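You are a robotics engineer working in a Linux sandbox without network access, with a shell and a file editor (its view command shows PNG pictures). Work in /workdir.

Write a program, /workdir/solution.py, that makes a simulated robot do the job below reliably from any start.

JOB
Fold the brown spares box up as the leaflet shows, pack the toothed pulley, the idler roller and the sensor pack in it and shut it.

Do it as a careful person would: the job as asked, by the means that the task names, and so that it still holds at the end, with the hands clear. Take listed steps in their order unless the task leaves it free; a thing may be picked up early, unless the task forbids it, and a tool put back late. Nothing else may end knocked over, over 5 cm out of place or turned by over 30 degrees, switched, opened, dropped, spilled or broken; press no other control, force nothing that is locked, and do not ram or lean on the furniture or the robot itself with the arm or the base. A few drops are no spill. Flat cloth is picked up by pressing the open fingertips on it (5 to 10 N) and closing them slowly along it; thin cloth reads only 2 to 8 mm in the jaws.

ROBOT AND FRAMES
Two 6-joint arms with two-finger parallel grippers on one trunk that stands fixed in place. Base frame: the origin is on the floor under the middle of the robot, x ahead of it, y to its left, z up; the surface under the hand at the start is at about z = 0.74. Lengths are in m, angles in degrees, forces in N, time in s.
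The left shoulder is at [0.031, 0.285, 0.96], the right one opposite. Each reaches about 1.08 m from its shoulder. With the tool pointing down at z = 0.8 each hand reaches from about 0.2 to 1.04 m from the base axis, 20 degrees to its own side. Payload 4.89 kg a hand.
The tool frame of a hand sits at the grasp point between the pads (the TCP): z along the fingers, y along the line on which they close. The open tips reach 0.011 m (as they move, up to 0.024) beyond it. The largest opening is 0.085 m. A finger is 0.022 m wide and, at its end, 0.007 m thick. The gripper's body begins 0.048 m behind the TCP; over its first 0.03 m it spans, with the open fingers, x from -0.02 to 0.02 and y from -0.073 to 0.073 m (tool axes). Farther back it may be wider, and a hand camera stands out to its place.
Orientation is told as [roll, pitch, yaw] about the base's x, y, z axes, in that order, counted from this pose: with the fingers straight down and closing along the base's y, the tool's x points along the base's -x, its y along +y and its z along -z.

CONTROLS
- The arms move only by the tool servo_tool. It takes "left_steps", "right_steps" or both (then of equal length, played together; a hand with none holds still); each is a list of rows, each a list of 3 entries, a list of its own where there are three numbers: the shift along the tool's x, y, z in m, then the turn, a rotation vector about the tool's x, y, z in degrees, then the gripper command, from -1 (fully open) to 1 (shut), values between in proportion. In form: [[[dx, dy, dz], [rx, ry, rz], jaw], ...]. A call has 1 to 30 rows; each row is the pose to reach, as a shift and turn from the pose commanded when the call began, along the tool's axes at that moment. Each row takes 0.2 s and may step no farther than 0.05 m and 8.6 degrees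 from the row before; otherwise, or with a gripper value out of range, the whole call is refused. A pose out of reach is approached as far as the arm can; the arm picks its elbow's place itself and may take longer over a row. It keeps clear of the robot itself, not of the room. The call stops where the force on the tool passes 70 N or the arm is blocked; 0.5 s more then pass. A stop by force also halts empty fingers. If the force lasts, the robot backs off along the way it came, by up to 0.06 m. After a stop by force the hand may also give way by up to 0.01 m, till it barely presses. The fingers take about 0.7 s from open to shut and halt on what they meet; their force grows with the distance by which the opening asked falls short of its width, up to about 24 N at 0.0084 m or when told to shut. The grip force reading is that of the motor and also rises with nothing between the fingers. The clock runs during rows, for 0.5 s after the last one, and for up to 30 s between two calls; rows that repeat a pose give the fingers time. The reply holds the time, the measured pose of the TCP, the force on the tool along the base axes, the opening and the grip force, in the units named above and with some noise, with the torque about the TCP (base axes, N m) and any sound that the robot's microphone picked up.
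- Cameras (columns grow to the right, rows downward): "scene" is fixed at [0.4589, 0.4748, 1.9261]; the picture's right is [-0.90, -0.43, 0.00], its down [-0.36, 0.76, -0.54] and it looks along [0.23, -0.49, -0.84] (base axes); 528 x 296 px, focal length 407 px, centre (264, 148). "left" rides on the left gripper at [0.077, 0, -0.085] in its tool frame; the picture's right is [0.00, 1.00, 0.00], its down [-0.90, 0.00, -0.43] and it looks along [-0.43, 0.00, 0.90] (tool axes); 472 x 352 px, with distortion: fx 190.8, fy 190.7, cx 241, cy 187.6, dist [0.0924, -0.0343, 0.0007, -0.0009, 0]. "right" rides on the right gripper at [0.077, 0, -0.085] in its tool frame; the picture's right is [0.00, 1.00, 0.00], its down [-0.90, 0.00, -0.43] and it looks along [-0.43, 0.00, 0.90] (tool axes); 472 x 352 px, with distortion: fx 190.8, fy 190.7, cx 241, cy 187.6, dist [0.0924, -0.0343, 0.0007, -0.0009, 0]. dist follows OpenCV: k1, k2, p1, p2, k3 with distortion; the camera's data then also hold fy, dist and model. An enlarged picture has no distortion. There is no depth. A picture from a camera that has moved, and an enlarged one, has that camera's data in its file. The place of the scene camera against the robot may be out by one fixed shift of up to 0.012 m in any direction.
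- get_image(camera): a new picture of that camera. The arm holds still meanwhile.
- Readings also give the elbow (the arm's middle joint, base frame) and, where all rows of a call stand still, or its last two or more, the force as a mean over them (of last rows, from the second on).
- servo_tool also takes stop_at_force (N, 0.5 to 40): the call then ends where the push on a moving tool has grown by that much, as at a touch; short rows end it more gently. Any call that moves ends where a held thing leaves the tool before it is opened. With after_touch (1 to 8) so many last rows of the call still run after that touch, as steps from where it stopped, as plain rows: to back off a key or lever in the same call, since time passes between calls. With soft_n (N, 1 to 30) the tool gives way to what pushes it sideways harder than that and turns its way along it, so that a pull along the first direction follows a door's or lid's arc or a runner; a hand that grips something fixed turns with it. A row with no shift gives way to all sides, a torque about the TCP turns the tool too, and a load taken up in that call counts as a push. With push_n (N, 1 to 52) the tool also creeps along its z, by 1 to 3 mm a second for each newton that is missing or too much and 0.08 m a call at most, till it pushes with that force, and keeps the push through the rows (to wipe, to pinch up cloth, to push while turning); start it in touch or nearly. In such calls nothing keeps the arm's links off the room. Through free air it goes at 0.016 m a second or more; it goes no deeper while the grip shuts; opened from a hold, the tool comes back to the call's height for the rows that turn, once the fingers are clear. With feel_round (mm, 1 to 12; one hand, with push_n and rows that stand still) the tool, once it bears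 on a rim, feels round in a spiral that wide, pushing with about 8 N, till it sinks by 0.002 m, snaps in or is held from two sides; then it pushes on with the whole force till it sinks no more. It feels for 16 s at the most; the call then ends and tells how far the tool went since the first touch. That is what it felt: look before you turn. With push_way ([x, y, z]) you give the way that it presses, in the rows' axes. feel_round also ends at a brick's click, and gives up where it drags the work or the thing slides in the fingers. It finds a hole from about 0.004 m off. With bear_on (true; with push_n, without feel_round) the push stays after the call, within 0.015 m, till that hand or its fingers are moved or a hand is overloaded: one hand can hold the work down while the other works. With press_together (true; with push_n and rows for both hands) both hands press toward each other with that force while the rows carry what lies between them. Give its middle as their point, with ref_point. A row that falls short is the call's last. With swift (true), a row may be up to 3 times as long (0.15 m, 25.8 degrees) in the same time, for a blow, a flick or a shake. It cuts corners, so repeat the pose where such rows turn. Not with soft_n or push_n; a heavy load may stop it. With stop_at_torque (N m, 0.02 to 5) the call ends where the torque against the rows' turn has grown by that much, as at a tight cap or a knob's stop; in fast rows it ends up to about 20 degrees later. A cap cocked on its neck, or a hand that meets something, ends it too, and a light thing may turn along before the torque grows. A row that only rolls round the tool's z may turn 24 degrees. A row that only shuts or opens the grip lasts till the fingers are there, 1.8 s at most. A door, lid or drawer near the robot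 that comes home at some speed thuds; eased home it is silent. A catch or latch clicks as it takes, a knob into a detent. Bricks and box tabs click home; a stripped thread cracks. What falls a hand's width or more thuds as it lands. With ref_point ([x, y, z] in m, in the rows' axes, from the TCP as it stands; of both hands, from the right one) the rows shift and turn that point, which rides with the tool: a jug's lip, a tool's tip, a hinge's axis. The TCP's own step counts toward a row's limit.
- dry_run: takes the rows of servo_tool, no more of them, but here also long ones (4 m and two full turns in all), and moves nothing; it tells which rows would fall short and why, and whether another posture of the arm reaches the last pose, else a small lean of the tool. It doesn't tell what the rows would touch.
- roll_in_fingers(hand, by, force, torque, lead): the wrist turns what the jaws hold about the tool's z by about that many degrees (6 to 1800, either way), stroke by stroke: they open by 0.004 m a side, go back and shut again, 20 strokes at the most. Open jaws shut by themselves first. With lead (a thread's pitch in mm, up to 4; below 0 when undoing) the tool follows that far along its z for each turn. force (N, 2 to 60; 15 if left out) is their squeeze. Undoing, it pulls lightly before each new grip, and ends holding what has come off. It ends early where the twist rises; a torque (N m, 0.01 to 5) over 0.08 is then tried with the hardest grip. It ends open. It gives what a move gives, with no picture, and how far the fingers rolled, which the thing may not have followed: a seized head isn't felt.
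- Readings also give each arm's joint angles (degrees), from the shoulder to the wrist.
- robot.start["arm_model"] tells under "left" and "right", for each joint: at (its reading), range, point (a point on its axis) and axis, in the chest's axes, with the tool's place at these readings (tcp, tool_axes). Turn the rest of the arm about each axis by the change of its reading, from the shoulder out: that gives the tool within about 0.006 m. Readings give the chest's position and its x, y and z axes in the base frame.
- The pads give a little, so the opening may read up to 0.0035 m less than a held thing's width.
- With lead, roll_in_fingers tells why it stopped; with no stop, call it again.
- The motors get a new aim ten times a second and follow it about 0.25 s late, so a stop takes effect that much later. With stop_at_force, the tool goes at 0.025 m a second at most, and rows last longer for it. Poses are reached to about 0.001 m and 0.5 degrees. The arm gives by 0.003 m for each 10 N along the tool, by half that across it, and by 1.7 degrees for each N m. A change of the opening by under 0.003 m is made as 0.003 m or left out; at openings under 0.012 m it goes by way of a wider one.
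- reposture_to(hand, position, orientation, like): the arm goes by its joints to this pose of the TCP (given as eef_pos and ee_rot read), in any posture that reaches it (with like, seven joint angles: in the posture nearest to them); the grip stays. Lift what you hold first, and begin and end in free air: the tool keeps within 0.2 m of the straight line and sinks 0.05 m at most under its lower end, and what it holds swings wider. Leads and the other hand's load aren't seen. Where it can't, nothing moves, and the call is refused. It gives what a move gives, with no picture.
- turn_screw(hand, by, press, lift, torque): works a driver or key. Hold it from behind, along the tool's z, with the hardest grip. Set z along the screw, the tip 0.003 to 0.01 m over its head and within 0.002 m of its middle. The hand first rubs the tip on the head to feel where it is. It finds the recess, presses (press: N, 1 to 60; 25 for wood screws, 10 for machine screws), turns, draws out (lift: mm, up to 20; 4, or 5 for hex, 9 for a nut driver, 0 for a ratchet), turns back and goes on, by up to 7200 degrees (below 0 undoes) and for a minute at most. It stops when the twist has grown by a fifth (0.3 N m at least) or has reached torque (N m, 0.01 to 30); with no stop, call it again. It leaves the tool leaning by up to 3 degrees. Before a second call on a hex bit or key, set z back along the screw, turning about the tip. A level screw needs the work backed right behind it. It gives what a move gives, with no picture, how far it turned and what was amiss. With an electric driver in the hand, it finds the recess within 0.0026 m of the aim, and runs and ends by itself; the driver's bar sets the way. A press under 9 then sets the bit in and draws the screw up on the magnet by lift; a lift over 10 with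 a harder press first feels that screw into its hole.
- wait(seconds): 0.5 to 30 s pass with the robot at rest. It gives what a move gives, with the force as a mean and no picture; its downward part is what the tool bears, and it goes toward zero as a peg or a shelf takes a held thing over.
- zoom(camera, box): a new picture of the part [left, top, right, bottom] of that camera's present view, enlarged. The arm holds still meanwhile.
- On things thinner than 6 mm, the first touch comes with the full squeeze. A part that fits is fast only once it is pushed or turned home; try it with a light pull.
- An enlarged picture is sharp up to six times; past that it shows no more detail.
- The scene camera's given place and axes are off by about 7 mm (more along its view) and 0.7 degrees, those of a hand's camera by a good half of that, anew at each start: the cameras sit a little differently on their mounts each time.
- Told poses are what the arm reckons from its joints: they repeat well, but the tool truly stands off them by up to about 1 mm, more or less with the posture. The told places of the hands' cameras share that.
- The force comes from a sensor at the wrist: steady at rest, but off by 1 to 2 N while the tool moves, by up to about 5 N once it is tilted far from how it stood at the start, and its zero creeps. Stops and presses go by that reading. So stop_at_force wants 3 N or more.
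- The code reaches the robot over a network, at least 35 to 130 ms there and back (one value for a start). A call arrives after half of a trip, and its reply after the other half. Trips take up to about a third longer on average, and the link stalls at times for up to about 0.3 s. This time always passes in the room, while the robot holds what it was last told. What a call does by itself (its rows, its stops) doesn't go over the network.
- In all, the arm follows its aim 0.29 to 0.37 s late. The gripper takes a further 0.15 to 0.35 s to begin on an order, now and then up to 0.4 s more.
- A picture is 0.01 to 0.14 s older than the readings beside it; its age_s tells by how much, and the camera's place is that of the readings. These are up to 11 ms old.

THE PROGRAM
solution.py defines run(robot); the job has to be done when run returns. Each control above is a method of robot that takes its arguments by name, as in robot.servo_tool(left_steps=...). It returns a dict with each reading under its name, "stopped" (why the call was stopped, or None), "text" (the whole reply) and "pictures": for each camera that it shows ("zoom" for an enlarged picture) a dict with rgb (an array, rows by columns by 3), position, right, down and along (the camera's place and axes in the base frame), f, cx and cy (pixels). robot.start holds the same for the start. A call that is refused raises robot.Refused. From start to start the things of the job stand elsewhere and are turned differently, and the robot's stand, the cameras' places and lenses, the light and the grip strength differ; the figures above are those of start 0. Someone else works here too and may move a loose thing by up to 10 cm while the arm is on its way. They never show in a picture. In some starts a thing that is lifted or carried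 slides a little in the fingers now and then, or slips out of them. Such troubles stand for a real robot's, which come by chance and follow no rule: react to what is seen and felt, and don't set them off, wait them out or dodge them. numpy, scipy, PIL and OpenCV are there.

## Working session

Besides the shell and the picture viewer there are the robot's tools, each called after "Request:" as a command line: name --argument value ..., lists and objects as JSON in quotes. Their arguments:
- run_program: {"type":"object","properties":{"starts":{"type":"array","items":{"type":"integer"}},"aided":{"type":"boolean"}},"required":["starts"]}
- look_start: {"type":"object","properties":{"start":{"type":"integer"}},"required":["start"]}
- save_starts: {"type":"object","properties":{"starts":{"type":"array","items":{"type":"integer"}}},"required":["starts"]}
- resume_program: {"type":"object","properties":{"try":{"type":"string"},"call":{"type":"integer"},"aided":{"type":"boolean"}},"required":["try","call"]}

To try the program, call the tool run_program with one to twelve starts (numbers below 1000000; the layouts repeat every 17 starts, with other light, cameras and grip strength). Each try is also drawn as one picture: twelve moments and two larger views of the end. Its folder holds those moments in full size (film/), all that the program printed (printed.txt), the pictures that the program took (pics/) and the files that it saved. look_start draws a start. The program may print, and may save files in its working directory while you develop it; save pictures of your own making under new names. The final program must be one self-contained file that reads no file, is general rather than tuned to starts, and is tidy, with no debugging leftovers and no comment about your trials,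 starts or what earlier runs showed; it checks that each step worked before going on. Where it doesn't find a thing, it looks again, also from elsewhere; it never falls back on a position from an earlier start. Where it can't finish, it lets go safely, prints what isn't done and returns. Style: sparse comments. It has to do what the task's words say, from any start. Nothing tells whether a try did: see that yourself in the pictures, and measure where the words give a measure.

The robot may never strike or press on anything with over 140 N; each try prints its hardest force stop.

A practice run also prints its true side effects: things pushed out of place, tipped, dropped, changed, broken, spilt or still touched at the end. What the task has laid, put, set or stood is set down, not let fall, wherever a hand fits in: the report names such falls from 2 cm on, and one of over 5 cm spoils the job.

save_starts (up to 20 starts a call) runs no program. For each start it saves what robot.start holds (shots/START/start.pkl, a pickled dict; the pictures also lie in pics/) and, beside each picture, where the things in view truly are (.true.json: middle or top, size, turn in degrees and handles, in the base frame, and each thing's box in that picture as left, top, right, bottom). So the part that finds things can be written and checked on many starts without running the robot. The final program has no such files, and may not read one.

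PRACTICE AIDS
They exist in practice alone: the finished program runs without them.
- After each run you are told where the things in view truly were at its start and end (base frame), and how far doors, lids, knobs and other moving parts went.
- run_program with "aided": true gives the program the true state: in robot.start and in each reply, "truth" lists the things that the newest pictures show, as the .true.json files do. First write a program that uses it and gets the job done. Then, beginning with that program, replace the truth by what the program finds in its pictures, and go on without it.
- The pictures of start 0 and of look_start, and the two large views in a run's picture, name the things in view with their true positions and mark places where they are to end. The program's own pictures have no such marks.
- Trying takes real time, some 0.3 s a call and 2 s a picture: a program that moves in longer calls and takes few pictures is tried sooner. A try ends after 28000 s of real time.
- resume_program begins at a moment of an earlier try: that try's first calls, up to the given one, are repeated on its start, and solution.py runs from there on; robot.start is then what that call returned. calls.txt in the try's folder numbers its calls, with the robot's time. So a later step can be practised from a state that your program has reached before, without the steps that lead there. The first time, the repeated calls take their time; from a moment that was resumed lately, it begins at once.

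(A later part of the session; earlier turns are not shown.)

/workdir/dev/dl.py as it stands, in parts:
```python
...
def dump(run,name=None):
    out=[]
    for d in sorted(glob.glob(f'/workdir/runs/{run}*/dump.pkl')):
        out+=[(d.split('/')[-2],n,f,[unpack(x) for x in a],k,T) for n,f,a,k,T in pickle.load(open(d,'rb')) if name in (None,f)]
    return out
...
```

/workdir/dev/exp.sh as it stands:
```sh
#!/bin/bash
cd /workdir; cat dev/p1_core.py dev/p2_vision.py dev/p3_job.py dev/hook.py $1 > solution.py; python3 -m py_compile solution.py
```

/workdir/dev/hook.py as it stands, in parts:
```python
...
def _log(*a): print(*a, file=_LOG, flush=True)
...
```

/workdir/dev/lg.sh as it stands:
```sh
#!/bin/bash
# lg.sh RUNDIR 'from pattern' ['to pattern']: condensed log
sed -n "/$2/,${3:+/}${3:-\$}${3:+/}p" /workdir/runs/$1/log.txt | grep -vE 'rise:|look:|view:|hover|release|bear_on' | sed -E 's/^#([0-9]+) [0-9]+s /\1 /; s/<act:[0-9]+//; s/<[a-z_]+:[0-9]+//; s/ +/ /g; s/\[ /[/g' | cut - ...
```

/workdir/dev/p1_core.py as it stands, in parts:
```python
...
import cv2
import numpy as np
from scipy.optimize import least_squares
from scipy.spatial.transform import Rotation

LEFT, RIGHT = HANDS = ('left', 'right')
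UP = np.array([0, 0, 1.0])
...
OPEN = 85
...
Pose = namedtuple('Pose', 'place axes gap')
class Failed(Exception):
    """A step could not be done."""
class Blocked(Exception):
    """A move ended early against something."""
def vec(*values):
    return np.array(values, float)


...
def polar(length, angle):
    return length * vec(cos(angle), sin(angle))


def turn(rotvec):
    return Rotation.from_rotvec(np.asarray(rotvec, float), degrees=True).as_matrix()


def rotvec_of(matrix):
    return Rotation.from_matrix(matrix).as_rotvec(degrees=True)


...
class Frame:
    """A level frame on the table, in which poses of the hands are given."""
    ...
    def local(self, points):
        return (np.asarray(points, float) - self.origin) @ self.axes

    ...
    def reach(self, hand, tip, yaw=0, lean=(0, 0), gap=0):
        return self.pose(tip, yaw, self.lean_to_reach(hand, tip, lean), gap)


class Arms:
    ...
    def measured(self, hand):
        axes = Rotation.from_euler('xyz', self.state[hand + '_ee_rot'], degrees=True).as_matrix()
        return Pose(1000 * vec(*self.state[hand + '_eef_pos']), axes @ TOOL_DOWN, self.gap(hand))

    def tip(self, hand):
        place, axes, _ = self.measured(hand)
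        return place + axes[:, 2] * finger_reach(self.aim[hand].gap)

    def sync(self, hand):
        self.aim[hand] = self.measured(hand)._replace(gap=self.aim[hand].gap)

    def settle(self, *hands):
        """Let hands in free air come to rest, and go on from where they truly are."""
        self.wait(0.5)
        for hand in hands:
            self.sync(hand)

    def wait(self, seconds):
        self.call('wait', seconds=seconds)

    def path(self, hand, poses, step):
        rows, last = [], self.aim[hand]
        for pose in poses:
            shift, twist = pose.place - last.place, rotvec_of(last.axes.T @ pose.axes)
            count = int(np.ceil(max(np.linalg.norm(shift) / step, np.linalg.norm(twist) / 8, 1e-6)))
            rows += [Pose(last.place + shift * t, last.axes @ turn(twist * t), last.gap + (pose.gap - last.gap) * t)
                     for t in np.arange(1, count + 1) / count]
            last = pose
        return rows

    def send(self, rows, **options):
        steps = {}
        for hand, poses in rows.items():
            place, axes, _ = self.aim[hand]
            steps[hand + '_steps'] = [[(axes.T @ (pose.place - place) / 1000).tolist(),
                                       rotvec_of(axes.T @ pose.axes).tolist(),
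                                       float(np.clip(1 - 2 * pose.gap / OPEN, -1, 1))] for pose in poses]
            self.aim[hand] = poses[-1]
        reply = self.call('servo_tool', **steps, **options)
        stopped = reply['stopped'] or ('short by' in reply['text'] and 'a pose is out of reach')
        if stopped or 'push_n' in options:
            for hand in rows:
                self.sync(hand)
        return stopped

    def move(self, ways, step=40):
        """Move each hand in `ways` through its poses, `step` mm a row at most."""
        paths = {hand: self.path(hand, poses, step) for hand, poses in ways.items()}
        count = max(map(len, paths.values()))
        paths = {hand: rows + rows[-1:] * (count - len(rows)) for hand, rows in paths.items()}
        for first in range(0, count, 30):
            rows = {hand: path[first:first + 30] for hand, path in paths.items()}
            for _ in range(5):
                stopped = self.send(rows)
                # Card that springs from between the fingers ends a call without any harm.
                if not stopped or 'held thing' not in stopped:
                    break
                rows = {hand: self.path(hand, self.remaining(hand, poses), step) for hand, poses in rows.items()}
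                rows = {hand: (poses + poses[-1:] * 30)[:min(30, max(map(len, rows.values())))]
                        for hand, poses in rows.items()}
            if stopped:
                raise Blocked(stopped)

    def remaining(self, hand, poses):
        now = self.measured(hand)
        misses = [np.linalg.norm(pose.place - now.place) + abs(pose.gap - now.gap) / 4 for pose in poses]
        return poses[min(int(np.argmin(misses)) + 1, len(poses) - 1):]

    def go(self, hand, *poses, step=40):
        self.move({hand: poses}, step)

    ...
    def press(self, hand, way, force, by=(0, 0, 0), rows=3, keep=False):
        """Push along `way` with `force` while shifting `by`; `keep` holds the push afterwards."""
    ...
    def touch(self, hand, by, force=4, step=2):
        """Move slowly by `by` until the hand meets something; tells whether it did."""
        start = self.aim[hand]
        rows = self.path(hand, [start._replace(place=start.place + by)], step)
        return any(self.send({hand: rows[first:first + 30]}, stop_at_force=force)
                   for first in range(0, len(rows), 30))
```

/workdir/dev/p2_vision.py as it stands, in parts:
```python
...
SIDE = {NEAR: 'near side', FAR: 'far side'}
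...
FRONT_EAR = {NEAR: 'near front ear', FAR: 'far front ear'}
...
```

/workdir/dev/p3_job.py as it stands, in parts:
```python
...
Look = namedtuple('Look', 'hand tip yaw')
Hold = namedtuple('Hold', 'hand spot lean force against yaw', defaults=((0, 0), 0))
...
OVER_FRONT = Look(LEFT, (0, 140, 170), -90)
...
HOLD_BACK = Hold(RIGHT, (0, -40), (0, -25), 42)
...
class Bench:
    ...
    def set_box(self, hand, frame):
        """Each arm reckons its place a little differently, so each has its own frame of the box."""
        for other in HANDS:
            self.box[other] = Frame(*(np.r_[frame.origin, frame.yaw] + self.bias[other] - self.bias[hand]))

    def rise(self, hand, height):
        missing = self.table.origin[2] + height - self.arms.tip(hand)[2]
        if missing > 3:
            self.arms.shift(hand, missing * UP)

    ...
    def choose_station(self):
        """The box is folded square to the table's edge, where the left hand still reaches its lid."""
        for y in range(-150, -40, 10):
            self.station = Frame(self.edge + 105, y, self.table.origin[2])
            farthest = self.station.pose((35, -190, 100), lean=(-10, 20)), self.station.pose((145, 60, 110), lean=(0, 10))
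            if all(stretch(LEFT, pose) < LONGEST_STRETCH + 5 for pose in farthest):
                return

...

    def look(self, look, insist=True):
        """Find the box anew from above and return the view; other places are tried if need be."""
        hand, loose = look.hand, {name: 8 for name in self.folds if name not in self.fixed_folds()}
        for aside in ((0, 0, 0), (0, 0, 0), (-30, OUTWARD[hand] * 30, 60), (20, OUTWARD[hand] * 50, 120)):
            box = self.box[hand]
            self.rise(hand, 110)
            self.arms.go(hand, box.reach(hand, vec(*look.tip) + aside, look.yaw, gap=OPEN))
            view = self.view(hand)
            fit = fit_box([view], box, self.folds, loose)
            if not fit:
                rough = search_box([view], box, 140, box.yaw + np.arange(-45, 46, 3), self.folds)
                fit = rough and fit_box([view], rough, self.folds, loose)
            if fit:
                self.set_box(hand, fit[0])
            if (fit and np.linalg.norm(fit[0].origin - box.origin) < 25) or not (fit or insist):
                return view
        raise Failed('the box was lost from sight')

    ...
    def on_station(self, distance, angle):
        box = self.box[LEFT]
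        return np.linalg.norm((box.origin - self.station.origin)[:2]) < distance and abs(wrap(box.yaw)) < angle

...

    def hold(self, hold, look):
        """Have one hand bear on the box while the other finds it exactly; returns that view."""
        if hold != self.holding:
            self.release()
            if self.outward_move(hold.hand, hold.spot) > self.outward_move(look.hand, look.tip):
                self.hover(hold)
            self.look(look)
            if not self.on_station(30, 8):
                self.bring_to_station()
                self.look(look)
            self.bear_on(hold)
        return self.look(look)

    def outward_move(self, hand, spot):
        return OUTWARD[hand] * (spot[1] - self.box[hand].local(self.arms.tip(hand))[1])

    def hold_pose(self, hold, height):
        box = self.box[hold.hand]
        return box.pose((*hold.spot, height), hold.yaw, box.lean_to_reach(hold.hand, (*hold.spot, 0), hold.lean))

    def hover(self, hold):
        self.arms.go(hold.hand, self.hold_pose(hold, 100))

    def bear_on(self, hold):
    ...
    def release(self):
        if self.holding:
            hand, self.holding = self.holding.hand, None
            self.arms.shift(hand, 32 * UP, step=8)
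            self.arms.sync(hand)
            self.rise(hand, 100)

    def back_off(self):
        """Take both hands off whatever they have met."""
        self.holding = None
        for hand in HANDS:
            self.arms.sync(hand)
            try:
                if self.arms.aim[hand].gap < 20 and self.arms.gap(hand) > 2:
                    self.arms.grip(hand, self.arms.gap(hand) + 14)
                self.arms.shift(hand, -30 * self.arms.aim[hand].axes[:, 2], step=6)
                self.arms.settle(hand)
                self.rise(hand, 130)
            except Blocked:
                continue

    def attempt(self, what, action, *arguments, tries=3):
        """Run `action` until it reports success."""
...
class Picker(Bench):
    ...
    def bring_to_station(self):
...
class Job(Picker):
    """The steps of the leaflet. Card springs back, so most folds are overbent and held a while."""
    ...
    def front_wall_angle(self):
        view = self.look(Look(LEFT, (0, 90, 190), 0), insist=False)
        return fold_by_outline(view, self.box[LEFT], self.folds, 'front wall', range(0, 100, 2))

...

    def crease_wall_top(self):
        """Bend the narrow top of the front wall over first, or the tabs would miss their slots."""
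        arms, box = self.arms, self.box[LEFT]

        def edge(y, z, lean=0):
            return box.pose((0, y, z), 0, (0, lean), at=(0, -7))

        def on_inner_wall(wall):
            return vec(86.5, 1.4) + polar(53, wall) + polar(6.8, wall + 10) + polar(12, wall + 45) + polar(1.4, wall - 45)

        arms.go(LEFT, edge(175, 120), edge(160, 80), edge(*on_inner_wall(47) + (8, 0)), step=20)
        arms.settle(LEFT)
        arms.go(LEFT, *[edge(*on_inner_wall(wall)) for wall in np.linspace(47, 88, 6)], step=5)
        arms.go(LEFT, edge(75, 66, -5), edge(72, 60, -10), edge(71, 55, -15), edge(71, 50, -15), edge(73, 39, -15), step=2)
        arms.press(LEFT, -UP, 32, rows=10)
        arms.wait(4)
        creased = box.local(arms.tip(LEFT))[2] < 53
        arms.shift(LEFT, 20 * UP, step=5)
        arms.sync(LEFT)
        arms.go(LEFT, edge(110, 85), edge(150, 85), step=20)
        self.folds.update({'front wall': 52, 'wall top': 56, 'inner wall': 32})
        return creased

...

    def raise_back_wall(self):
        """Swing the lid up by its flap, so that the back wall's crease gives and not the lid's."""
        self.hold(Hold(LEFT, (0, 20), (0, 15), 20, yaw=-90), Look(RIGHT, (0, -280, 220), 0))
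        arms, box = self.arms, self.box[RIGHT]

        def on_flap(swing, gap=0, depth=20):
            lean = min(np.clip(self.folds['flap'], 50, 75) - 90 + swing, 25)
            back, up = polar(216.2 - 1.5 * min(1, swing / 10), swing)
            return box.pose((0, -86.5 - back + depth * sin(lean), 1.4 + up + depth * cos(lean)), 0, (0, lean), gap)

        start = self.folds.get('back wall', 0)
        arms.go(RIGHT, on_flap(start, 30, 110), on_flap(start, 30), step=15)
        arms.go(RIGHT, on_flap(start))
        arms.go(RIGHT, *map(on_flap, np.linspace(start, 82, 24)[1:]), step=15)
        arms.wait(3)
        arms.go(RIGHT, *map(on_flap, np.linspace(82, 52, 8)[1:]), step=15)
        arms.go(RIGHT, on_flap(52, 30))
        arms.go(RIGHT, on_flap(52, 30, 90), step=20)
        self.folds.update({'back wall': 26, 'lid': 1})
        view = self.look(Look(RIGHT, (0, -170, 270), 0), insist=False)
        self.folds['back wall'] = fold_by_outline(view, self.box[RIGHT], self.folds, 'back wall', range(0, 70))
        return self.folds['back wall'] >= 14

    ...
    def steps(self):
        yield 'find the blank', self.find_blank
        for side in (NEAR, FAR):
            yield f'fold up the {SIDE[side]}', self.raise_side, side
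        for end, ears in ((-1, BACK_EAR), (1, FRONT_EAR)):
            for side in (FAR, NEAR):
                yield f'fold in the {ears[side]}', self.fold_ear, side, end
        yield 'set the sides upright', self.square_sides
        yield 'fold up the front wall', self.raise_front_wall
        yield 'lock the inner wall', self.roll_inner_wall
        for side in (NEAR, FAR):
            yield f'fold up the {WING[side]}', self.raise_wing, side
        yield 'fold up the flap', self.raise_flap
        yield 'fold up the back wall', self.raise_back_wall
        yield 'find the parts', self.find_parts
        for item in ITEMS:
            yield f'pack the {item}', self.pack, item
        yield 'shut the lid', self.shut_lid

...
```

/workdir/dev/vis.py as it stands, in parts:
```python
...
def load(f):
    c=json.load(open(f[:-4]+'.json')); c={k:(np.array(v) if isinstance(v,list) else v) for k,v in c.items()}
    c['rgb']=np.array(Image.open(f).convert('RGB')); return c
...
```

```bash
cd /workdir; cp -r dev /tmp/dev_bak_048; python3 - <<'EOF'
import re
p='dev/p1_core.py'; s=open(p).read()
a=s.index("    def path(self, hand, poses, step):"); b=s.index("    def send(self")
s=s[:a]+'''    def paths(self, ways, step):
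        """Rows that take the hands through their poses, in step with each other."""
        rows, last = {hand: [] for hand in ways}, dict(self.aim)
        for stage in zip(*ways.values()):
            legs = {hand: (pose.place - last[hand].place, rotvec_of(last[hand].axes.T @ pose.axes), pose.gap)
                    for hand, pose in zip(ways, stage)}
            count = np.ceil(max(max(norm(shift) / step, norm(twist) / 8, 1e-6) for shift, twist, _ in legs.values()))
            for hand, (shift, twist, gap) in legs.items():
                start = last[hand]
                rows[hand] += [Pose(start.place + shift * t, start.axes @ turn(twist * t), start.gap + (gap - start.gap) * t)
                               for t in np.arange(1, count + 1) / count]
                last[hand] = rows[hand][-1]
        return rows

'''+s[b:]
a=s.index("    def move(self, ways"); b=s.index("    def go(self")
s=s[:a]+'''    def move(self, ways, step=40):
        """Move each hand in `ways` through its poses, `step` mm a row at most."""
        rows, let_go = self.paths(ways, step), 0
        while all(rows.values()):
            batch = {hand: poses[:30] for hand, poses in rows.items()}
            stopped = self.send(batch)
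            if not stopped:
                rows = {hand: poses[30:] for hand, poses in rows.items()}
                continue
            # Card that springs from between the fingers ends a call without any harm.
            let_go += 1
            if 'held thing' not in stopped or let_go > 5:
                raise Blocked(stopped)
            done = min(self.rows_done(hand, poses) for hand, poses in batch.items())
            rows = self.paths({hand: poses[done:] for hand, poses in rows.items()}, step)

    def rows_done(self, hand, poses):
        now = self.measured(hand)
        misses = [norm(pose.place - now.place) + abs(pose.gap - now.gap) / 4 for pose in poses]
        return min(int(np.argmin(misses)) + 1, len(poses) - 1)

'''+s[b:]
s=s.replace("rows = self.path(hand, [start._replace(place=start.place + by)], step)","rows = self.paths({hand: [start._replace(place=start.place + by)]}, step)[hand]")
s=s.replace("import numpy as np\n","import numpy as np\nfrom numpy.linalg import norm\n")
s=s.replace("np.linalg.norm(","norm(")
open(p,'w').write(s)
for p in ('dev/p2_vision.py','dev/p3_job.py'):
    s=open(p).read().replace("np.linalg.norm(","norm("); open(p,'w').write(s)

p='dev/p3_job.py'; s=open(p).read()
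def rep(a,b,c=1):
    global s
    assert s.count(a)>=1,a
    s=s.replace(a,b)
rep('''    def look(self, look, insist=True):''','''    def glance(self, look, aside=(0, 0, 0)):
        self.rise(look.hand, 110)
        self.arms.go(look.hand, self.box[look.hand].reach(look.hand, vec(*look.tip) + aside, look.yaw, gap=OPEN))
        return self.view(look.hand)

    def look(self, look, insist=True):''')
rep('''            box = self.box[hand]
            self.rise(hand, 110)
            self.arms.go(hand, box.reach(hand, vec(*look.tip) + aside, look.yaw, gap=OPEN))
            view = self.view(hand)
            fit = fit_box''','''            box, view = self.box[hand], self.glance(look, aside)
            fit = fit_box''')
a=s.index("    def hold(self, hold, look):"); b=s.index("    def outward_move")
s=s[:a]+'''    def hold(self, hold, look):
        """Have one hand bear on the box while the other finds it exactly."""
        for _ in range(3):
            if hold != self.holding:
                self.release()
                if self.outward_move(hold.hand, hold.spot) > self.outward_move(look.hand, look.tip):
                    self.hover(hold)
                self.look(look)
                if not self.on_station(30, 8):
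                    self.bring_to_station()
                    self.look(look)
                self.bear_on(hold)
            self.look(look)
            if norm(self.box[hold.hand].local(self.arms.tip(hold.hand))[:2] - hold.spot) < 12:
                return
            self.release()
        raise Failed('the box could not be held down')

'''+s[b:]
rep('''                    return
                self.release()
            except Blocked:''','''                    return
            except Blocked:''')
rep('''        view = self.look(Look(LEFT, (0, 90, 190), 0), insist=False)
        return fold_by_outline''','''        view = self.glance(Look(LEFT, (0, 90, 190), 0))
        return fold_by_outline''')
a=s.index("    def crease_wall_top"); b=s.index("    def raise_back_wall")
s=s[:a]+'''    def keep_holding(self):
        """A half-raised front wall hides much of the box, so its earlier frame is kept while it is held."""
        if not self.holding:
            self.hold(HOLD_BACK, OVER_FRONT)
        return self.arms, self.box[LEFT]

    def crease_wall_top(self):
        """Bend the narrow top of the front wall over first, or the tabs would miss their slots."""
        arms, box = self.keep_holding()

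        def edge(y, z, lean=0):
            return box.pose((0, y, z), 0, (0, lean), at=(0, -7))

        def on_inner_wall(wall):
            return vec(86.5, 1.4) + polar(53, wall) + polar(6.8, wall + 10) + polar(12, wall + 45) + polar(1.4, wall - 45)

        arms.go(LEFT, edge(175, 120), edge(160, 80), edge(*on_inner_wall(47) + (8, 0)), step=20)
        arms.settle(LEFT)
        arms.go(LEFT, *[edge(*on_inner_wall(wall)) for wall in np.linspace(47, 88, 6)], step=5)
        arms.go(LEFT, edge(75, 66, -5), edge(72, 60, -10), edge(71, 55, -15), edge(71, 50, -15), edge(73, 39, -15), step=2)
        arms.press(LEFT, -UP, 32, rows=10)
        arms.wait(4)
        creased = box.local(arms.tip(LEFT))[2] < 53
        arms.shift(LEFT, 20 * UP, step=5)
        arms.sync(LEFT)
        arms.go(LEFT, edge(110, 85), edge(150, 85), step=20)
        self.folds.update({'front wall': 52, 'wall top': 56, 'inner wall': 32})
        return creased

    def roll_inner_wall(self):
        """Pinch the inner wall against the front wall; its tabs then hold both upright."""
        arms, box = self.keep_holding()

        def outer_pad(y, z, gap, lean=0):
            return box.pose((0, y, z), 0, (0, lean), gap, (0, gap / 2))

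        arms.go(LEFT, outer_pad(150, 90, 75, 25), outer_pad(135, 34, 75, 25), step=20)
        arms.settle(LEFT)
        arms.go(LEFT, *[outer_pad(*vec(88.5, 1.4) + polar(45, angle), 75, 25) for angle in np.linspace(52, 89, 5)], step=6)
        arms.go(LEFT, outer_pad(89, 46, 36, 25), step=2)
        for z, gap, lean in ((41, 36, 3), (12, 36, 0), (11, 28, 0), (11, 22, 0), (12, 16, 0), (12, 12, 0)):
            arms.go(LEFT, outer_pad(89, z, gap, lean), step=3)
        arms.go(LEFT, box.pose((0, 83.5, 12)))
        arms.go(LEFT, box.pose((0, 83, 10), gap=30))
        arms.go(LEFT, box.pose((0, 83, 75), gap=30), step=15)
        self.folds.update({'front wall': 89, 'wall top': 80, 'inner wall': 100})
        if self.front_wall_angle() >= 82:
            return True
        self.folds.update({'front wall': 52, 'wall top': 56, 'inner wall': 44})
        return False

    def click_tabs(self):
        """Press the top of the front wall until both tabs have clicked into the floor."""
        arms, box = self.keep_holding()
        for x in (0, -50, 50):
            arms.go(LEFT, *[box.pose((x, 81, z), 0, (0, -5)) for z in (90, 62)])
            for force in (10, 20, 30):
                arms.press(LEFT, -UP, force, rows=8)
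            arms.shift(LEFT, 30 * UP, step=5)
            arms.sync(LEFT)
            if arms.heard.count('click') >= 2:
                break
        self.folds.update({'front wall': 90, 'wall top': 93, 'inner wall': 86})
        self.folds.update({name: 90 for name in (*SIDE.values(), *FRONT_EAR.values())})
        return arms.heard.count('click') >= 2 and self.front_wall_angle() >= 84

'''+s[b:]
rep('''        yield 'lock the inner wall', self.roll_inner_wall
''','''        yield 'crease the top of the front wall', self.crease_wall_top
        yield 'roll the inner wall down', self.roll_inner_wall
        yield 'click the tabs home', self.click_tabs
''')
open(p,'w').write(s)
EOF
cat > dev/resume.py <<'EOF'
def restore(robot, path):
    S = pickle.load(open(path, 'rb')); j = Job(robot); _JOB.append(j); _N[0] = int(path.split('_')[-1][:-4])
    for t in robot.start.get('truth') or []: _T[t['name']] = t
    for k in ('mount', 'bias', 'folds', 'edge', 'left_end'): setattr(j, k, S[k])
    for k in ('box', 'items'): setattr(j, k, {n: Frame(*f) for n, f in S[k].items()})
    j.holding = S['holding'] and Hold(*S['holding']); j.arms.aim = {h: Pose(*p) for h, p in S['aim'].items()}
    j.choose_station()
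    steps = list(j.steps()); names = [s[0] for s in steps]
    return j, steps[names.index(S['what'].replace('lock the inner wall', 'click the tabs home')) + 1:]
def carry_on(j, steps):
    try:
        for s in steps: j.attempt(*s)
    except (Failed, Blocked) as e: print('Stopped:', e, '.'); j.back_off()
    finally: pickle.dump(_DUMP, open('dump.pkl', 'wb'))
EOF
sed -i 's#dev/hook.py $1#dev/hook.py dev/resume.py $1#' dev/exp.sh
python3 - <<'EOF'
import pickle,glob
for f in sorted(glob.glob('/workdir/runs/048_start8/state_*.pkl'))[-2:]:
    S=pickle.load(open(f,'rb')); print(f,S['what'],S['box'])
EOF
grep -n '#289\|#292\|#313' runs/048_start8/log.txt | cut -c1-120; sed -n '312,315p' runs/048_start8/calls.txt | cut -c1-150
```

```text
/workdir/runs/048_start8/state_289.pkl set the sides upright {'left': (np.float64(711.1630135996616), np.float64(-89.88303616396652), np.float64(740.4001462162131), np.float64(0.2843536623182386)), 'right': (np.float64(710.3450651893145), np.float64(-88.45991141793733), np.float64(740.4000365540812), np.float64(0.43513599582826096))}
/workdir/runs/048_start8/state_313.pkl fold up the front wall {'left': (np.float64(711.9076762661429), np.float64(-92.35631400326439), np.float64(740.4001462162131), np.float64(0.2558112863809538)), 'right': (np.float64(711.0897278557958), np.float64(-90.9331892572352), np.float64(740.4000365540812), np.float64(0.40659361989097614))}
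283:== set the sides upright -> True #289 NB=92 NS=89 NF=94 FB=89 FS=87 FF=92
310:== fold up the front wall -> True #313 NB=92 NS=89 NF=94 FW=46 FB=89 IW=30 WT=7 FS=87 FF=92
312 548.8 s wait
313 548.9 s get_image
314 552.0 s servo_tool
315 553.1 s wait
```

```bash
cd /workdir; cat > /tmp/e.py <<'EOF'
def run(robot):
    j, steps = restore(robot, '/workdir/runs/048_start8/state_313.pkl')
    o = open('/workdir/dev/queue').read().split(); open('/workdir/dev/queue','w').write(' '.join(o[1:])); d = float(o[0]); _log('OFFSET', d)
    j.set_box(LEFT, Frame(711.0, -89.0 + d, 740.4, 0.2))
    carry_on(j, steps[:3])
EOF
echo "-3.4 2.5 4.5" > dev/queue; dev/exp.sh /tmp/e.py
```

```text
(no output)
```

Request:
resume_program --try "048_start8" --call 313 --aided true

```text
start 8: the program ran to its end; ended at 647 s after 51 calls; force stops 0; side effects: spares box is still touched; picture: runs/049_start8/film.png
truly, at the start (base frame, m): brown spares box middle [0.766, -0.095, 0.741], turned 172.0 degrees; toothed pulley middle [0.721, 0.228, 0.75], turned -111.0 degrees; brown spares box inside top [0.766, -0.096, 0.743], turned 172.0 degrees; idler roller middle [1.003, 0.289, 0.75], turned 66.0 degrees; sensor pack middle [0.89, 0.188, 0.75], turned 37.0 degrees; brown spares box right back ear middle [0.634, -0.19, 0.741], turned to 0.0 degrees (shut 90.0, open 0.0); brown spares box right side middle [0.649, -0.079, 0.741], turned to 0.0 degrees (shut 90.0, open 0.0); brown spares box right lid wing middle [0.629, -0.303, 0.741], turned to 0.0 degrees (shut 90.0, open 0.0); brown spares box back wall middle [0.751, -0.207, 0.741], turned to -0.0 degrees (shut 90.0, open 0.0); brown spares box lid middle [0.736, -0.314, 0.741], turned to 0.0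 degrees (shut 90.0, open 0.0); brown spares box right front ear middle [0.665, 0.033, 0.741], turned to -0.0 degrees (shut 90.0, open 0.0); brown spares box front wall middle [0.782, 0.018, 0.741], turned to -0.0 degrees (shut 90.0, open 0.0); brown spares box left back ear middle [0.868, -0.222, 0.741], turned to 0.0 degrees (shut 90.0, open 0.0); brown spares box inner wall middle [0.79, 0.076, 0.741], turned to -0.0 degrees (shut 90.0, open 0.0); brown spares box wall top middle [0.786, 0.047, 0.741], turned to -0.0 degrees (shut 90.0, open 0.0); brown spares box left side middle [0.883, -0.111, 0.741], turned to 0.0 degrees (shut 90.0, open 0.0)
truly, at the end (base frame, m): brown spares box middle [0.712, -0.089, 0.741], turned -180.0 degrees; toothed pulley middle [0.721, 0.228, 0.75], turned -111.0 degrees; brown spares box inside top [0.712, -0.091, 0.743], turned -180.0 degrees; idler roller middle [0.893, 0.293, 0.75], turned 66.0 degrees; sensor pack middle [0.832, 0.219, 0.75], turned 0.0 degrees; brown spares box back wall middle [0.712, -0.203, 0.742], turned to 0.4 degrees (shut 90.0, open 0.0); brown spares box right back ear middle [0.65, -0.172, 0.768], turned to 91.5 degrees (shut 90.0, open 0.0); brown spares box left back ear middle [0.775, -0.173, 0.768], turned to 89.0 degrees (shut 90.0, open 0.0); brown spares box right side middle [0.62, -0.09, 0.768], turned to 89.7 degrees (shut 90.0, open 0.0); brown spares box left side middle [0.804, -0.089, 0.768], turned to 89.7 degrees (shut 90.0, open 0.0); brown spares box inner wall middle [0.711, -0.01, 0.768], turned to 85.3 degrees (shut 90.0, open 0.0); brown spares box wall top middle [0.711, -0.006, 0.794], turned to 93.9 degrees (shut 90.0, open 0.0); brown spares box front wall middle [0.711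, -0.002, 0.768], turned to 89.5 degrees (shut 90.0, open 0.0); brown spares box right front ear middle [0.649, -0.006, 0.768], turned to 89.6 degrees (shut 90.0, open 0.0); brown spares box lid middle [0.713, -0.311, 0.742], turned to -0.5 degrees (shut 90.0, open 0.0); brown spares box right lid wing middle [0.605, -0.315, 0.742], turned to 0.0 degrees (shut 90.0, open 0.0)
truly, parts that move: brown spares box right back ear turns from 90 (shut) to 0 (open) degrees: 0 at the start, -42.3 to 156.5 on the way, 91.5 at the end; brown spares box right side turns from 90 (shut) to 0 (open) degrees: 0 at the start, 0 to 150.3 on the way, 89.7 at the end; brown spares box right lid wing turns from 90 (shut) to 0 (open) degrees: 0 at the start, 0 to 0.1 on the way, 0 at the end; brown spares box back wall turns from 90 (shut) to 0 (open) degrees: -0 at the start, -0 to 0.4 on the way, 0.4 at the end; brown spares box lid turns from 90 (shut) to 0 (open) degrees: 0 at the start, -0.5 to 0 on the way, -0.5 at the end; brown spares box right front ear turns from 90 (shut) to 0 (open) degrees: -0 at the start, -42.4 to 159.9 on the way, 89.6 at the end; brown spares box front wall turns from 90 (shut) to 0 (open) degrees: -0 at the start, -0.1 to 90.7 on the way, 89.5 at the end; brown spares box left back ear turns from 90 (shut) to 0 (open) degrees: 0 at the start, -30.4 to 153 on the way, 89 at the end
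```

```bash
cd /workdir; dev/lg.sh 049_start8 'OFFSET' | grep -E 'roll_inner|==|click|fold_by' | cut -c1-130
```

```text
== crease the top of the front wall
== crease the top of the front wall -> True #321 NB=92 FB=89 NS=89 FS=87 IW=31 NF=89 FF=89 FW=51 WT=57
== roll the inner wall down
322 roll_inner_wall:1213 L[-0.2 104.6 46.4] F[-0.1 -0.7 0.7] g75 
323 roll_inner_wall:1214 R[-0.2 -38.3 2.7] F[-1. 0. 42.8] g0 
324 roll_inner_wall:1215 L[0.2 56.4 62.4] F[-0.2 2.8 -1.2] g76 FF=91 FW=90 
325 roll_inner_wall:1216 L[0. 73.3 54.8] F[-1. 2.6 1.2] g37 NF=99 FF=99 
326 roll_inner_wall:1218 L[0.4 72. 45.3] F[0.1 3.2 3.8] g37 IW=42 NF=96 FF=95 WT=70 
327 roll_inner_wall:1218 L[0.9 72.3 16.4] F[0.5 4.6 6.8] g37 FS=90 IW=52 NF=93 FF=93 WT=92 
328 roll_inner_wall:1218 L[0.8 76.5 15.1] F[0.5 5.3 6.4] g29 IW=58 WT=95 
329 roll_inner_wall:1218 L[0.9 79.2 15. ] F[-0.5 5.8 5.5] g24 NS=90 IW=63 NF=91 FF=91 
330 roll_inner_wall:1218 L[1. 80.5 15. ] F[1. 0.8 3.8] g22 IW=71 WT=91 
331 roll_inner_wall:1218 L[1.1 81.3 15.3] F[0.4 -1. 3.8] g20 IW=82 WT=84 
332 roll_inner_wall:1219 L[0.9 83. 15.4] F[1.6 0.2 2.8] g17 IW=92 WT=77 
333 roll_inner_wall:1220 L[-0.1 82.6 9.9] F[-0.2 -3.3 -0.5] g30 IW=86 FW=88 
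334 roll_inner_wall:1221 L[0. 82.9 76. ] F[-0.5 0.1 -0.7] g30 NS=89 FS=87 IW=49 FF=89 FW=52 WT=57 
 fold_by_outline front wall 52 true 52.1
== roll the inner wall down -> False #338 NB=92 FB=89 NS=89 FS=87 IW=49 NF=89 FF=89 FW=52 WT=57
== roll the inner wall down
339 roll_inner_wall:1213 L[0.3 100.9 49.6] F[-0.5 0.2 0.8] g75 
340 roll_inner_wall:1214 R[-0.1 -38.6 2.7] F[-0.9 -0.7 42.8] g0 
341 roll_inner_wall:1215 L[0.5 55.8 62.2] F[1.2 2.3 -0.7] g76 FF=91 FW=90 
342 roll_inner_wall:1216 L[0.6 73. 54.3] F[1.4 2.2 -1.1] g37 NF=97 FF=97 
343 roll_inner_wall:1218 L[0.6 71.7 43.9] F[-0.8 3.5 1.9] g37 IW=53 NF=94 FF=93 WT=63 
344 roll_inner_wall:1218 L[0.6 72.2 14.9] F[0.9 3.5 5.1] g37 IW=67 WT=79 
345 roll_inner_wall:1218 L[0.6 76.3 14.2] F[1.6 4.8 5.7] g28 FS=88 IW=75 NF=92 WT=80 
346 roll_inner_wall:1218 L[0.3 79.6 13. ] F[0.2 5.6 3.2] g22 IW=81 FF=91 WT=83 
347 roll_inner_wall:1218 L[0.6 81.4 13.1] F[1.1 2.9 1.7] g19 IW=87 NF=90 WT=80 
348 roll_inner_wall:1218 L[0.2 83.5 13.7] F[-0.7 2.7 1.6] g15 IW=101 FF=90 WT=72 
349 roll_inner_wall:1219 L[0.3 86. 13.3] F[-2.1 6.7 3. ] g9 IW=110 WT=71 
350 roll_inner_wall:1220 L[0.4 83.4 10.2] F[-0.1 -0.4 0.3] g30 IW=102 WT=77 
351 roll_inner_wall:1221 L[0.5 83.3 75.2] F[-0.4 -0.5 0. ] g30 
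 fold_by_outline front wall 90 true 89.6
== roll the inner wall down -> True #355 NB=92 FB=89 NS=89 FS=89 IW=101 NF=90 FF=90 FW=90 WT=78
== click the tabs home
356 click_tabs:1232 L[0.2 81.1 61.9] F[-0. -0.6 -0.4] g0 IW=101 WT=78 
357 click_tabs:1234 L[-0. 80.3 55.9] F[-2.9 0.3 9.9] g0 IW=98 WT=81 heard: click, click
358 click_tabs:1234 L[0.1 79.8 53.9] F[-3.8 -0.7 18.8] g0 IW=91 WT=88 
359 click_tabs:1234 L[0.1 79.3 53.2] F[-7.7 -0.9 30.4] g0 IW=86 WT=93 
360 click_tabs:1235 L[0.1 80.8 67.9] F[-0.2 -0.3 -0.8] g0 
 fold_by_outline front wall 90 true 89.5
== click the tabs home -> True #364 NB=92 FB=89 NS=90 FS=90 IW=85 NF=90 FF=90 FW=90 WT=94
```

Request:
resume_program --try "048_start8" --call 313 --aided true

```text
start 8: the program ran to its end; ended at 617 s after 35 calls; force stops 0; side effects: spares box is still touched; picture: runs/050_start8/film.png
truly, at the start (base frame, m): brown spares box middle [0.766, -0.095, 0.741], turned 172.0 degrees; toothed pulley middle [0.721, 0.228, 0.75], turned -111.0 degrees; brown spares box inside top [0.766, -0.096, 0.743], turned 172.0 degrees; idler roller middle [1.003, 0.289, 0.75], turned 66.0 degrees; sensor pack middle [0.89, 0.188, 0.75], turned 37.0 degrees; brown spares box right back ear middle [0.634, -0.19, 0.741], turned to 0.0 degrees (shut 90.0, open 0.0); brown spares box right side middle [0.649, -0.079, 0.741], turned to 0.0 degrees (shut 90.0, open 0.0); brown spares box right lid wing middle [0.629, -0.303, 0.741], turned to 0.0 degrees (shut 90.0, open 0.0); brown spares box back wall middle [0.751, -0.207, 0.741], turned to -0.0 degrees (shut 90.0, open 0.0); brown spares box lid middle [0.736, -0.314, 0.741], turned to 0.0 degrees (shut 90.0, open 0.0); brown spares box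 right front ear middle [0.665, 0.033, 0.741], turned to -0.0 degrees (shut 90.0, open 0.0); brown spares box front wall middle [0.782, 0.018, 0.741], turned to -0.0 degrees (shut 90.0, open 0.0); brown spares box left back ear middle [0.868, -0.222, 0.741], turned to 0.0 degrees (shut 90.0, open 0.0); brown spares box inner wall middle [0.79, 0.076, 0.741], turned to -0.0 degrees (shut 90.0, open 0.0); brown spares box wall top middle [0.786, 0.047, 0.741], turned to -0.0 degrees (shut 90.0, open 0.0); brown spares box left side middle [0.883, -0.111, 0.741], turned to 0.0 degrees (shut 90.0, open 0.0)
truly, at the end (base frame, m): brown spares box middle [0.712, -0.088, 0.741], turned -180.0 degrees; toothed pulley middle [0.721, 0.228, 0.75], turned -111.0 degrees; brown spares box inside top [0.712, -0.09, 0.743], turned -180.0 degrees; idler roller middle [0.893, 0.293, 0.75], turned 66.0 degrees; sensor pack middle [0.832, 0.219, 0.75], turned 0.0 degrees; brown spares box back wall middle [0.712, -0.202, 0.742], turned to 0.4 degrees (shut 90.0, open 0.0); brown spares box right back ear middle [0.65, -0.171, 0.768], turned to 91.6 degrees (shut 90.0, open 0.0); brown spares box left back ear middle [0.775, -0.172, 0.768], turned to 89.0 degrees (shut 90.0, open 0.0); brown spares box right side middle [0.62, -0.089, 0.768], turned to 89.6 degrees (shut 90.0, open 0.0); brown spares box left side middle [0.804, -0.088, 0.768], turned to 89.3 degrees (shut 90.0, open 0.0); brown spares box inner wall middle [0.711, -0.009, 0.768], turned to 88.3 degrees (shut 90.0, open 0.0); brown spares box wall top middle [0.711, -0.005, 0.794], turned to 90.9 degrees (shut 90.0, open 0.0); brown spares box front wall middle [0.711, -0.002, 0.768], turned to 89.5 degrees (shut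 90.0, open 0.0); brown spares box right front ear middle [0.649, -0.005, 0.768], turned to 89.6 degrees (shut 90.0, open 0.0); brown spares box lid middle [0.713, -0.31, 0.742], turned to -0.4 degrees (shut 90.0, open 0.0); brown spares box right lid wing middle [0.606, -0.314, 0.742], turned to 0.0 degrees (shut 90.0, open 0.0)
truly, parts that move: brown spares box right back ear turns from 90 (shut) to 0 (open) degrees: 0 at the start, 0 to 91.6 on the way, 91.6 at the end; brown spares box right side turns from 90 (shut) to 0 (open) degrees: 0 at the start, 0 to 89.9 on the way, 89.6 at the end; brown spares box right lid wing turns from 90 (shut) to 0 (open) degrees: 0 at the start, 0 to 0 on the way, 0 at the end; brown spares box back wall turns from 90 (shut) to 0 (open) degrees: -0 at the start, -0 to 0.4 on the way, 0.4 at the end; brown spares box lid turns from 90 (shut) to 0 (open) degrees: 0 at the start, -0.4 to 0 on the way, -0.4 at the end; brown spares box right front ear turns from 90 (shut) to 0 (open) degrees: -0 at the start, -0 to 93.6 on the way, 89.6 at the end; brown spares box front wall turns from 90 (shut) to 0 (open) degrees: -0 at the start, -0 to 90.5 on the way, 89.5 at the end; brown spares box left back ear turns from 90 (shut) to 0 (open) degrees: 0 at the start, 0 to 89.1 on the way, 89 at the end
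```

Request:
resume_program --try "048_start8" --call 313 --aided true

```text
start 8: the program ran to its end; ended at 627 s after 30 calls; force stops 0; side effects: none; picture: runs/051_start8/film.png
truly, at the start (base frame, m): brown spares box middle [0.766, -0.095, 0.741], turned 172.0 degrees; toothed pulley middle [0.721, 0.228, 0.75], turned -111.0 degrees; brown spares box inside top [0.766, -0.096, 0.743], turned 172.0 degrees; idler roller middle [1.003, 0.289, 0.75], turned 66.0 degrees; sensor pack middle [0.89, 0.188, 0.75], turned 37.0 degrees; brown spares box right back ear middle [0.634, -0.19, 0.741], turned to 0.0 degrees (shut 90.0, open 0.0); brown spares box right side middle [0.649, -0.079, 0.741], turned to 0.0 degrees (shut 90.0, open 0.0); brown spares box right lid wing middle [0.629, -0.303, 0.741], turned to 0.0 degrees (shut 90.0, open 0.0); brown spares box back wall middle [0.751, -0.207, 0.741], turned to -0.0 degrees (shut 90.0, open 0.0); brown spares box lid middle [0.736, -0.314, 0.741], turned to 0.0 degrees (shut 90.0, open 0.0); brown spares box right front ear middle [0.665, 0.033, 0.741], turned to -0.0 degrees (shut 90.0, open 0.0); brown spares box front wall middle [0.782, 0.018, 0.741], turned to -0.0 degrees (shut 90.0, open 0.0); brown spares box left back ear middle [0.868, -0.222, 0.741], turned to 0.0 degrees (shut 90.0, open 0.0); brown spares box inner wall middle [0.79, 0.076, 0.741], turned to -0.0 degrees (shut 90.0, open 0.0); brown spares box wall top middle [0.786, 0.047, 0.741], turned to -0.0 degrees (shut 90.0, open 0.0); brown spares box left side middle [0.883, -0.111, 0.741], turned to 0.0 degrees (shut 90.0, open 0.0)
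truly, at the end (base frame, m): brown spares box middle [0.708, -0.096, 0.741], turned -180.0 degrees; toothed pulley middle [0.721, 0.228, 0.75], turned -111.0 degrees; brown spares box inside top [0.708, -0.098, 0.743], turned -180.0 degrees; idler roller middle [0.893, 0.293, 0.75], turned 66.0 degrees; sensor pack middle [0.832, 0.219, 0.75], turned 0.0 degrees; brown spares box inner wall middle [0.707, 0.01, 0.808], turned to 32.8 degrees (shut 90.0, open 0.0); brown spares box wall top middle [0.707, 0.026, 0.784], turned to 45.9 degrees (shut 90.0, open 0.0); brown spares box right back ear middle [0.646, -0.179, 0.769], turned to 91.5 degrees (shut 90.0, open 0.0); brown spares box left back ear middle [0.772, -0.18, 0.77], turned to 89.0 degrees (shut 90.0, open 0.0); brown spares box front wall middle [0.707, 0.008, 0.761], turned to 47.3 degrees (shut 90.0, open 0.0); brown spares box left front ear middle [0.771, -0.012, 0.77], turned to 87.9 degrees (shut 90.0, open 0.0); brown spares box back wall middle [0.709, -0.21, 0.741], turned to -0.0 degrees (shut 90.0, open 0.0); brown spares box right side middle [0.616, -0.097, 0.768], turned to 88.5 degrees (shut 90.0, open 0.0); brown spares box right front ear middle [0.645, -0.013, 0.769], turned to 88.0 degrees (shut 90.0, open 0.0); brown spares box left side middle [0.801, -0.096, 0.768], turned to 86.9 degrees (shut 90.0, open 0.0); brown spares box lid middle [0.709, -0.318, 0.741], turned to 0.0 degrees (shut 90.0, open 0.0)
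truly, parts that move: brown spares box right back ear turns from 90 (shut) to 0 (open) degrees: 0 at the start, 0 to 91.6 on the way, 91.5 at the end; brown spares box right side turns from 90 (shut) to 0 (open) degrees: 0 at the start, 0 to 90.5 on the way, 88.5 at the end; brown spares box right lid wing turns from 90 (shut) to 0 (open) degrees: 0 at the start, 0 to 0 on the way, 0 at the end; brown spares box back wall turns from 90 (shut) to 0 (open) degrees: -0 at the start, -0 to 0.4 on the way, -0 at the end; brown spares box lid turns from 90 (shut) to 0 (open) degrees: 0 at the start, -0.4 to 0 on the way, 0 at the end; brown spares box right front ear turns from 90 (shut) to 0 (open) degrees: -0 at the start, -0 to 93.6 on the way, 88 at the end; brown spares box front wall turns from 90 (shut) to 0 (open) degrees: -0 at the start, -0 to 83.5 on the way, 47.3 at the end; brown spares box left back ear turns from 90 (shut) to 0 (open) degrees: 0 at the start, 0 to 89.1 on the way, 89 at the end
Stopped: could not crease the top of the front wall .
```

```bash
cd /workdir; dev/lg.sh 050_start8 'OFFSET' | grep -E 'OFF|crease|roll_inner|==|fold_by' | cut -c1-130;  dev/lg.sh 051_start8 'OFFSET' | head -24 | cut -c1-150
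```

```text
OFFSET 2.5
== crease the top of the front wall
314 crease_wall_top:1193 L[-0.3 142.6 58.6] F[1.2 -0. 0.9] g0 NB=92 FB=89 NS=89 FS=87 IW=31 NF=94 FF=92 FW=47 WT=7 box[1. -2.5] 
315 crease_wall_top:1194 R[-0.4 -44.5 2.7] F[-1.2 -1. 42.7] g0 
316 crease_wall_top:1195 L[0.1 87.7 70.5] F[-0.4 1.2 0.4] g0 IW=35 FW=85 WT=9 
317 crease_wall_top:1196 L[0.6 76.4 54.1] F[-2.2 -3.7 27.3] g0 FS=90 IW=40 NF=90 FF=89 WT=86 
318 crease_wall_top:1197 L[0.6 76. 53.7] F[-2.5 -4.5 33.3] g0 WT=88 
319 crease_wall_top:1198 L[0.7 75. 53. ] F[-2.5 -7.2 30.4] g0 R[-0.3 -44.4 2.7] F[0.8 -0. 41.2] g0 FW=88 WT=92 
320 crease_wall_top:1200 L[-0. 79.8 57.5] F[1.3 1. 1.9] g0 FS=87 IW=32 FW=82 WT=75 
321 crease_wall_top:1202 L[0.1 157.3 84.5] F[-0.1 -1.1 -0.4] g0 FW=50 WT=53 
== crease the top of the front wall -> True #321 NB=92 FB=89 NS=89 FS=87 IW=31 NF=89 FF=89 FW=50 WT=53
== roll the inner wall down
322 roll_inner_wall:1213 L[0.4 101.4 49. ] F[0.2 -1.1 0.3] g75 
323 roll_inner_wall:1214 R[-0.3 -44.4 2.7] F[-1. -0.2 42.6] g0 
324 roll_inner_wall:1215 L[0.3 55.5 62.7] F[0.4 1.5 0.6] g76 FW=84 
325 roll_inner_wall:1216 L[0. 72.2 54.1] F[-1. -0.3 0.9] g36 FW=85 WT=59 
326 roll_inner_wall:1218 L[-0. 70.9 43.5] F[-1. -0.6 2.3] g36 IW=43 WT=77 
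327 roll_inner_wall:1218 L[0. 69.7 12.8] F[0.2 -1.5 2.9] g36 FS=90 IW=56 FW=88 WT=94 
328 roll_inner_wall:1218 L[-0.4 73.8 10.4] F[1.2 -5. -0.7] g28 IW=64 WT=95 
329 roll_inner_wall:1218 L[-0.6 73.6 10. ] F[1.8 -12.2 -0.2] g24 IW=69 WT=93 
330 roll_inner_wall:1218 L[-0. 80.7 12.4] F[0.1 -0.5 0.1] g16 IW=109 WT=70 box[1. -1.5] STOP stopped in row 2 (left hand): the hel
331 roll_inner_wall:1218 L[-0. 80.5 12.3] F[0.2 -0.2 -0.1] g16 
332 roll_inner_wall:1218 L[0.3 81.8 12.1] F[0.5 -4.1 -0.6] g13 
333 roll_inner_wall:1219 L[0.3 81.1 11.9] F[-0.5 -6.1 0.7] g9 FW=90 
334 roll_inner_wall:1220 L[0. 82.9 10.5] F[0.3 -0.7 -0.6] g30 IW=104 WT=75 
335 roll_inner_wall:1221 L[-0.1 83.1 75.1] F[0.2 -0.6 -0.8] g30 
 fold_by_outline front wall 96 true 89.7
== roll the inner wall down -> True #339 NB=92 FB=89 NS=90 FS=89 IW=103 NF=90 FF=90 FW=90 WT=76
== click the tabs home
 fold_by_outline front wall 98 true 89.5
== click the tabs home -> True #348 NB=92 FB=89 NS=90 FS=89 IW=88 NF=90 FF=90 FW=90 WT=91
OFFSET 4.5
== crease the top of the front wall
314 crease_wall_top:1193 L[-0.2 142.8 58.6] F[-0. -0.5 0.2] g0 NB=92 FB=89 NS=89 FS=87 IW=30 NF=94 FF=92 FW=46 WT=7 box[1. -4.5] 
315 crease_wall_top:1194 R[-0.4 -46.5 2.7] F[-1.3 -1. 42.8] g0 
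316 crease_wall_top:1195 L[0.2 87.3 70.7] F[0.6 1.6 1.5] g0 IW=36 FW=84 WT=9 
317 crease_wall_top:1196 L[0.2 77. 55.5] F[-2.2 -2.1 28.9] g0 FS=89 IW=44 NF=92 FF=89 WT=75 
318 crease_wall_top:1197 L[0.4 76.6 54.8] F[-3.9 -3.1 31.5] g0 NS=90 IW=40 NF=90 WT=80 
319 crease_wall_top:1198 L[0.4 76.3 54.7] F[-3.3 -3.8 31. ] g0 R[-0.3 -46.4 2.7] F[0.9 -0.2 41. ] g0 
320 crease_wall_top:1200 L[0.2 79.3 59.4] F[0.9 1.4 1.7] g0 NS=89 FS=87 IW=38 FW=80 WT=64 
321 crease_wall_top:1202 L[0.4 157.7 83.7] F[0.3 -1.1 -0.3] g0 IW=33 FW=49 WT=46 
== crease the top of the front wall -> False #321 NB=92 FB=89 NS=89 FS=87 IW=33 NF=89 FF=89 FW=49 WT=46
== crease the top of the front wall
322 crease_wall_top:1193 L[0.2 142.4 57.4] F[-0.6 -0.8 0.1] g0 
323 crease_wall_top:1194 R[-0.3 -46.4 2.7] F[-1.1 -0.6 42.5] g0 
324 crease_wall_top:1195 L[-0.5 87.3 70.3] F[-0.5 0.1 0.3] g0 FW=63 WT=50 
325 crease_wall_top:1196 L[-0.2 77. 55. ] F[-3.1 -1.1 28.1] g0 NS=90 FS=90 IW=47 FW=66 WT=69 
326 crease_wall_top:1197 L[-0.2 77.1 54.9] F[-4.9 -2.6 32.6] g0 
327 crease_wall_top:1198 L[-0. 77.3 54.9] F[-4.9 -1.8 32.1] g0 R[-0.2 -46.4 2.7] F[1.4 -0.2 40.7] g0 
328 crease_wall_top:1200 L[-0.2 80. 59.7] F[-0.4 -0.6 0.7] g0 FS=87 IW=45 NF=88 FW=63 WT=64 
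329 crease_wall_top:1202 L[-0. 156.9 84.3] F[-0. -0.8 -0.6] g0 NS=89 IW=33 FW=49 WT=46 
== crease the top of the front wall -> False #329 NB=92 FB=89 NS=89 FS=87 IW=33 NF=88 FF=88 FW=49 WT=46
== crease the top of the front wall
330 crease_wall_top:1193 L[0.5 142.1 57.1] F[-0.2 -0.2 -0.5] g0 
331 crease_wall_top:1194 R[-0.3 -46.4 2.7] F[-0.8 -0.6 42.5] g0 
```

```bash
cd /workdir; python3 - <<'EOF'
p='dev/p3_job.py'; s=open(p).read()
def rep(a,b):
    global s
    assert s.count(a)==1,a
    s=s.replace(a,b)
rep('''edge(75, 66, -5), edge(72, 60, -10), edge(71, 55, -15), edge(71, 50, -15), edge(73, 39, -15), step=2)
        arms.press(LEFT, -UP, 32, rows=10)
        arms.wait(4)
        creased = box.local(arms.tip(LEFT))[2] < 53
''','''edge(74.5, 66, -5), edge(71.5, 60, -10), edge(70.5, 55, -15), edge(70.5, 50, -15), edge(72.5, 39, -15), step=2)
        for _ in range(4):
            arms.press(LEFT, -UP, 32, rows=10)
            arms.wait(4)
            creased = box.local(arms.tip(LEFT))[2] < 52
            if creased:
                break
            arms.press(LEFT, -UP, 10, box.axes @ (0, -2.5, 0), rows=6)
''')
rep("outer_pad(89, 46, 36, 25)","outer_pad(89.5, 46, 36, 25)")
rep("outer_pad(89, z, gap, lean)","outer_pad(89.5, z, gap, lean)")
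rep("box.pose((0, 83.5, 12))","box.pose((0, 84, 12))")
open(p,'w').write(s)
EOF
echo "4.5 -2.5" > dev/queue; dev/exp.sh /tmp/e.py
```

```text
(no output)
```

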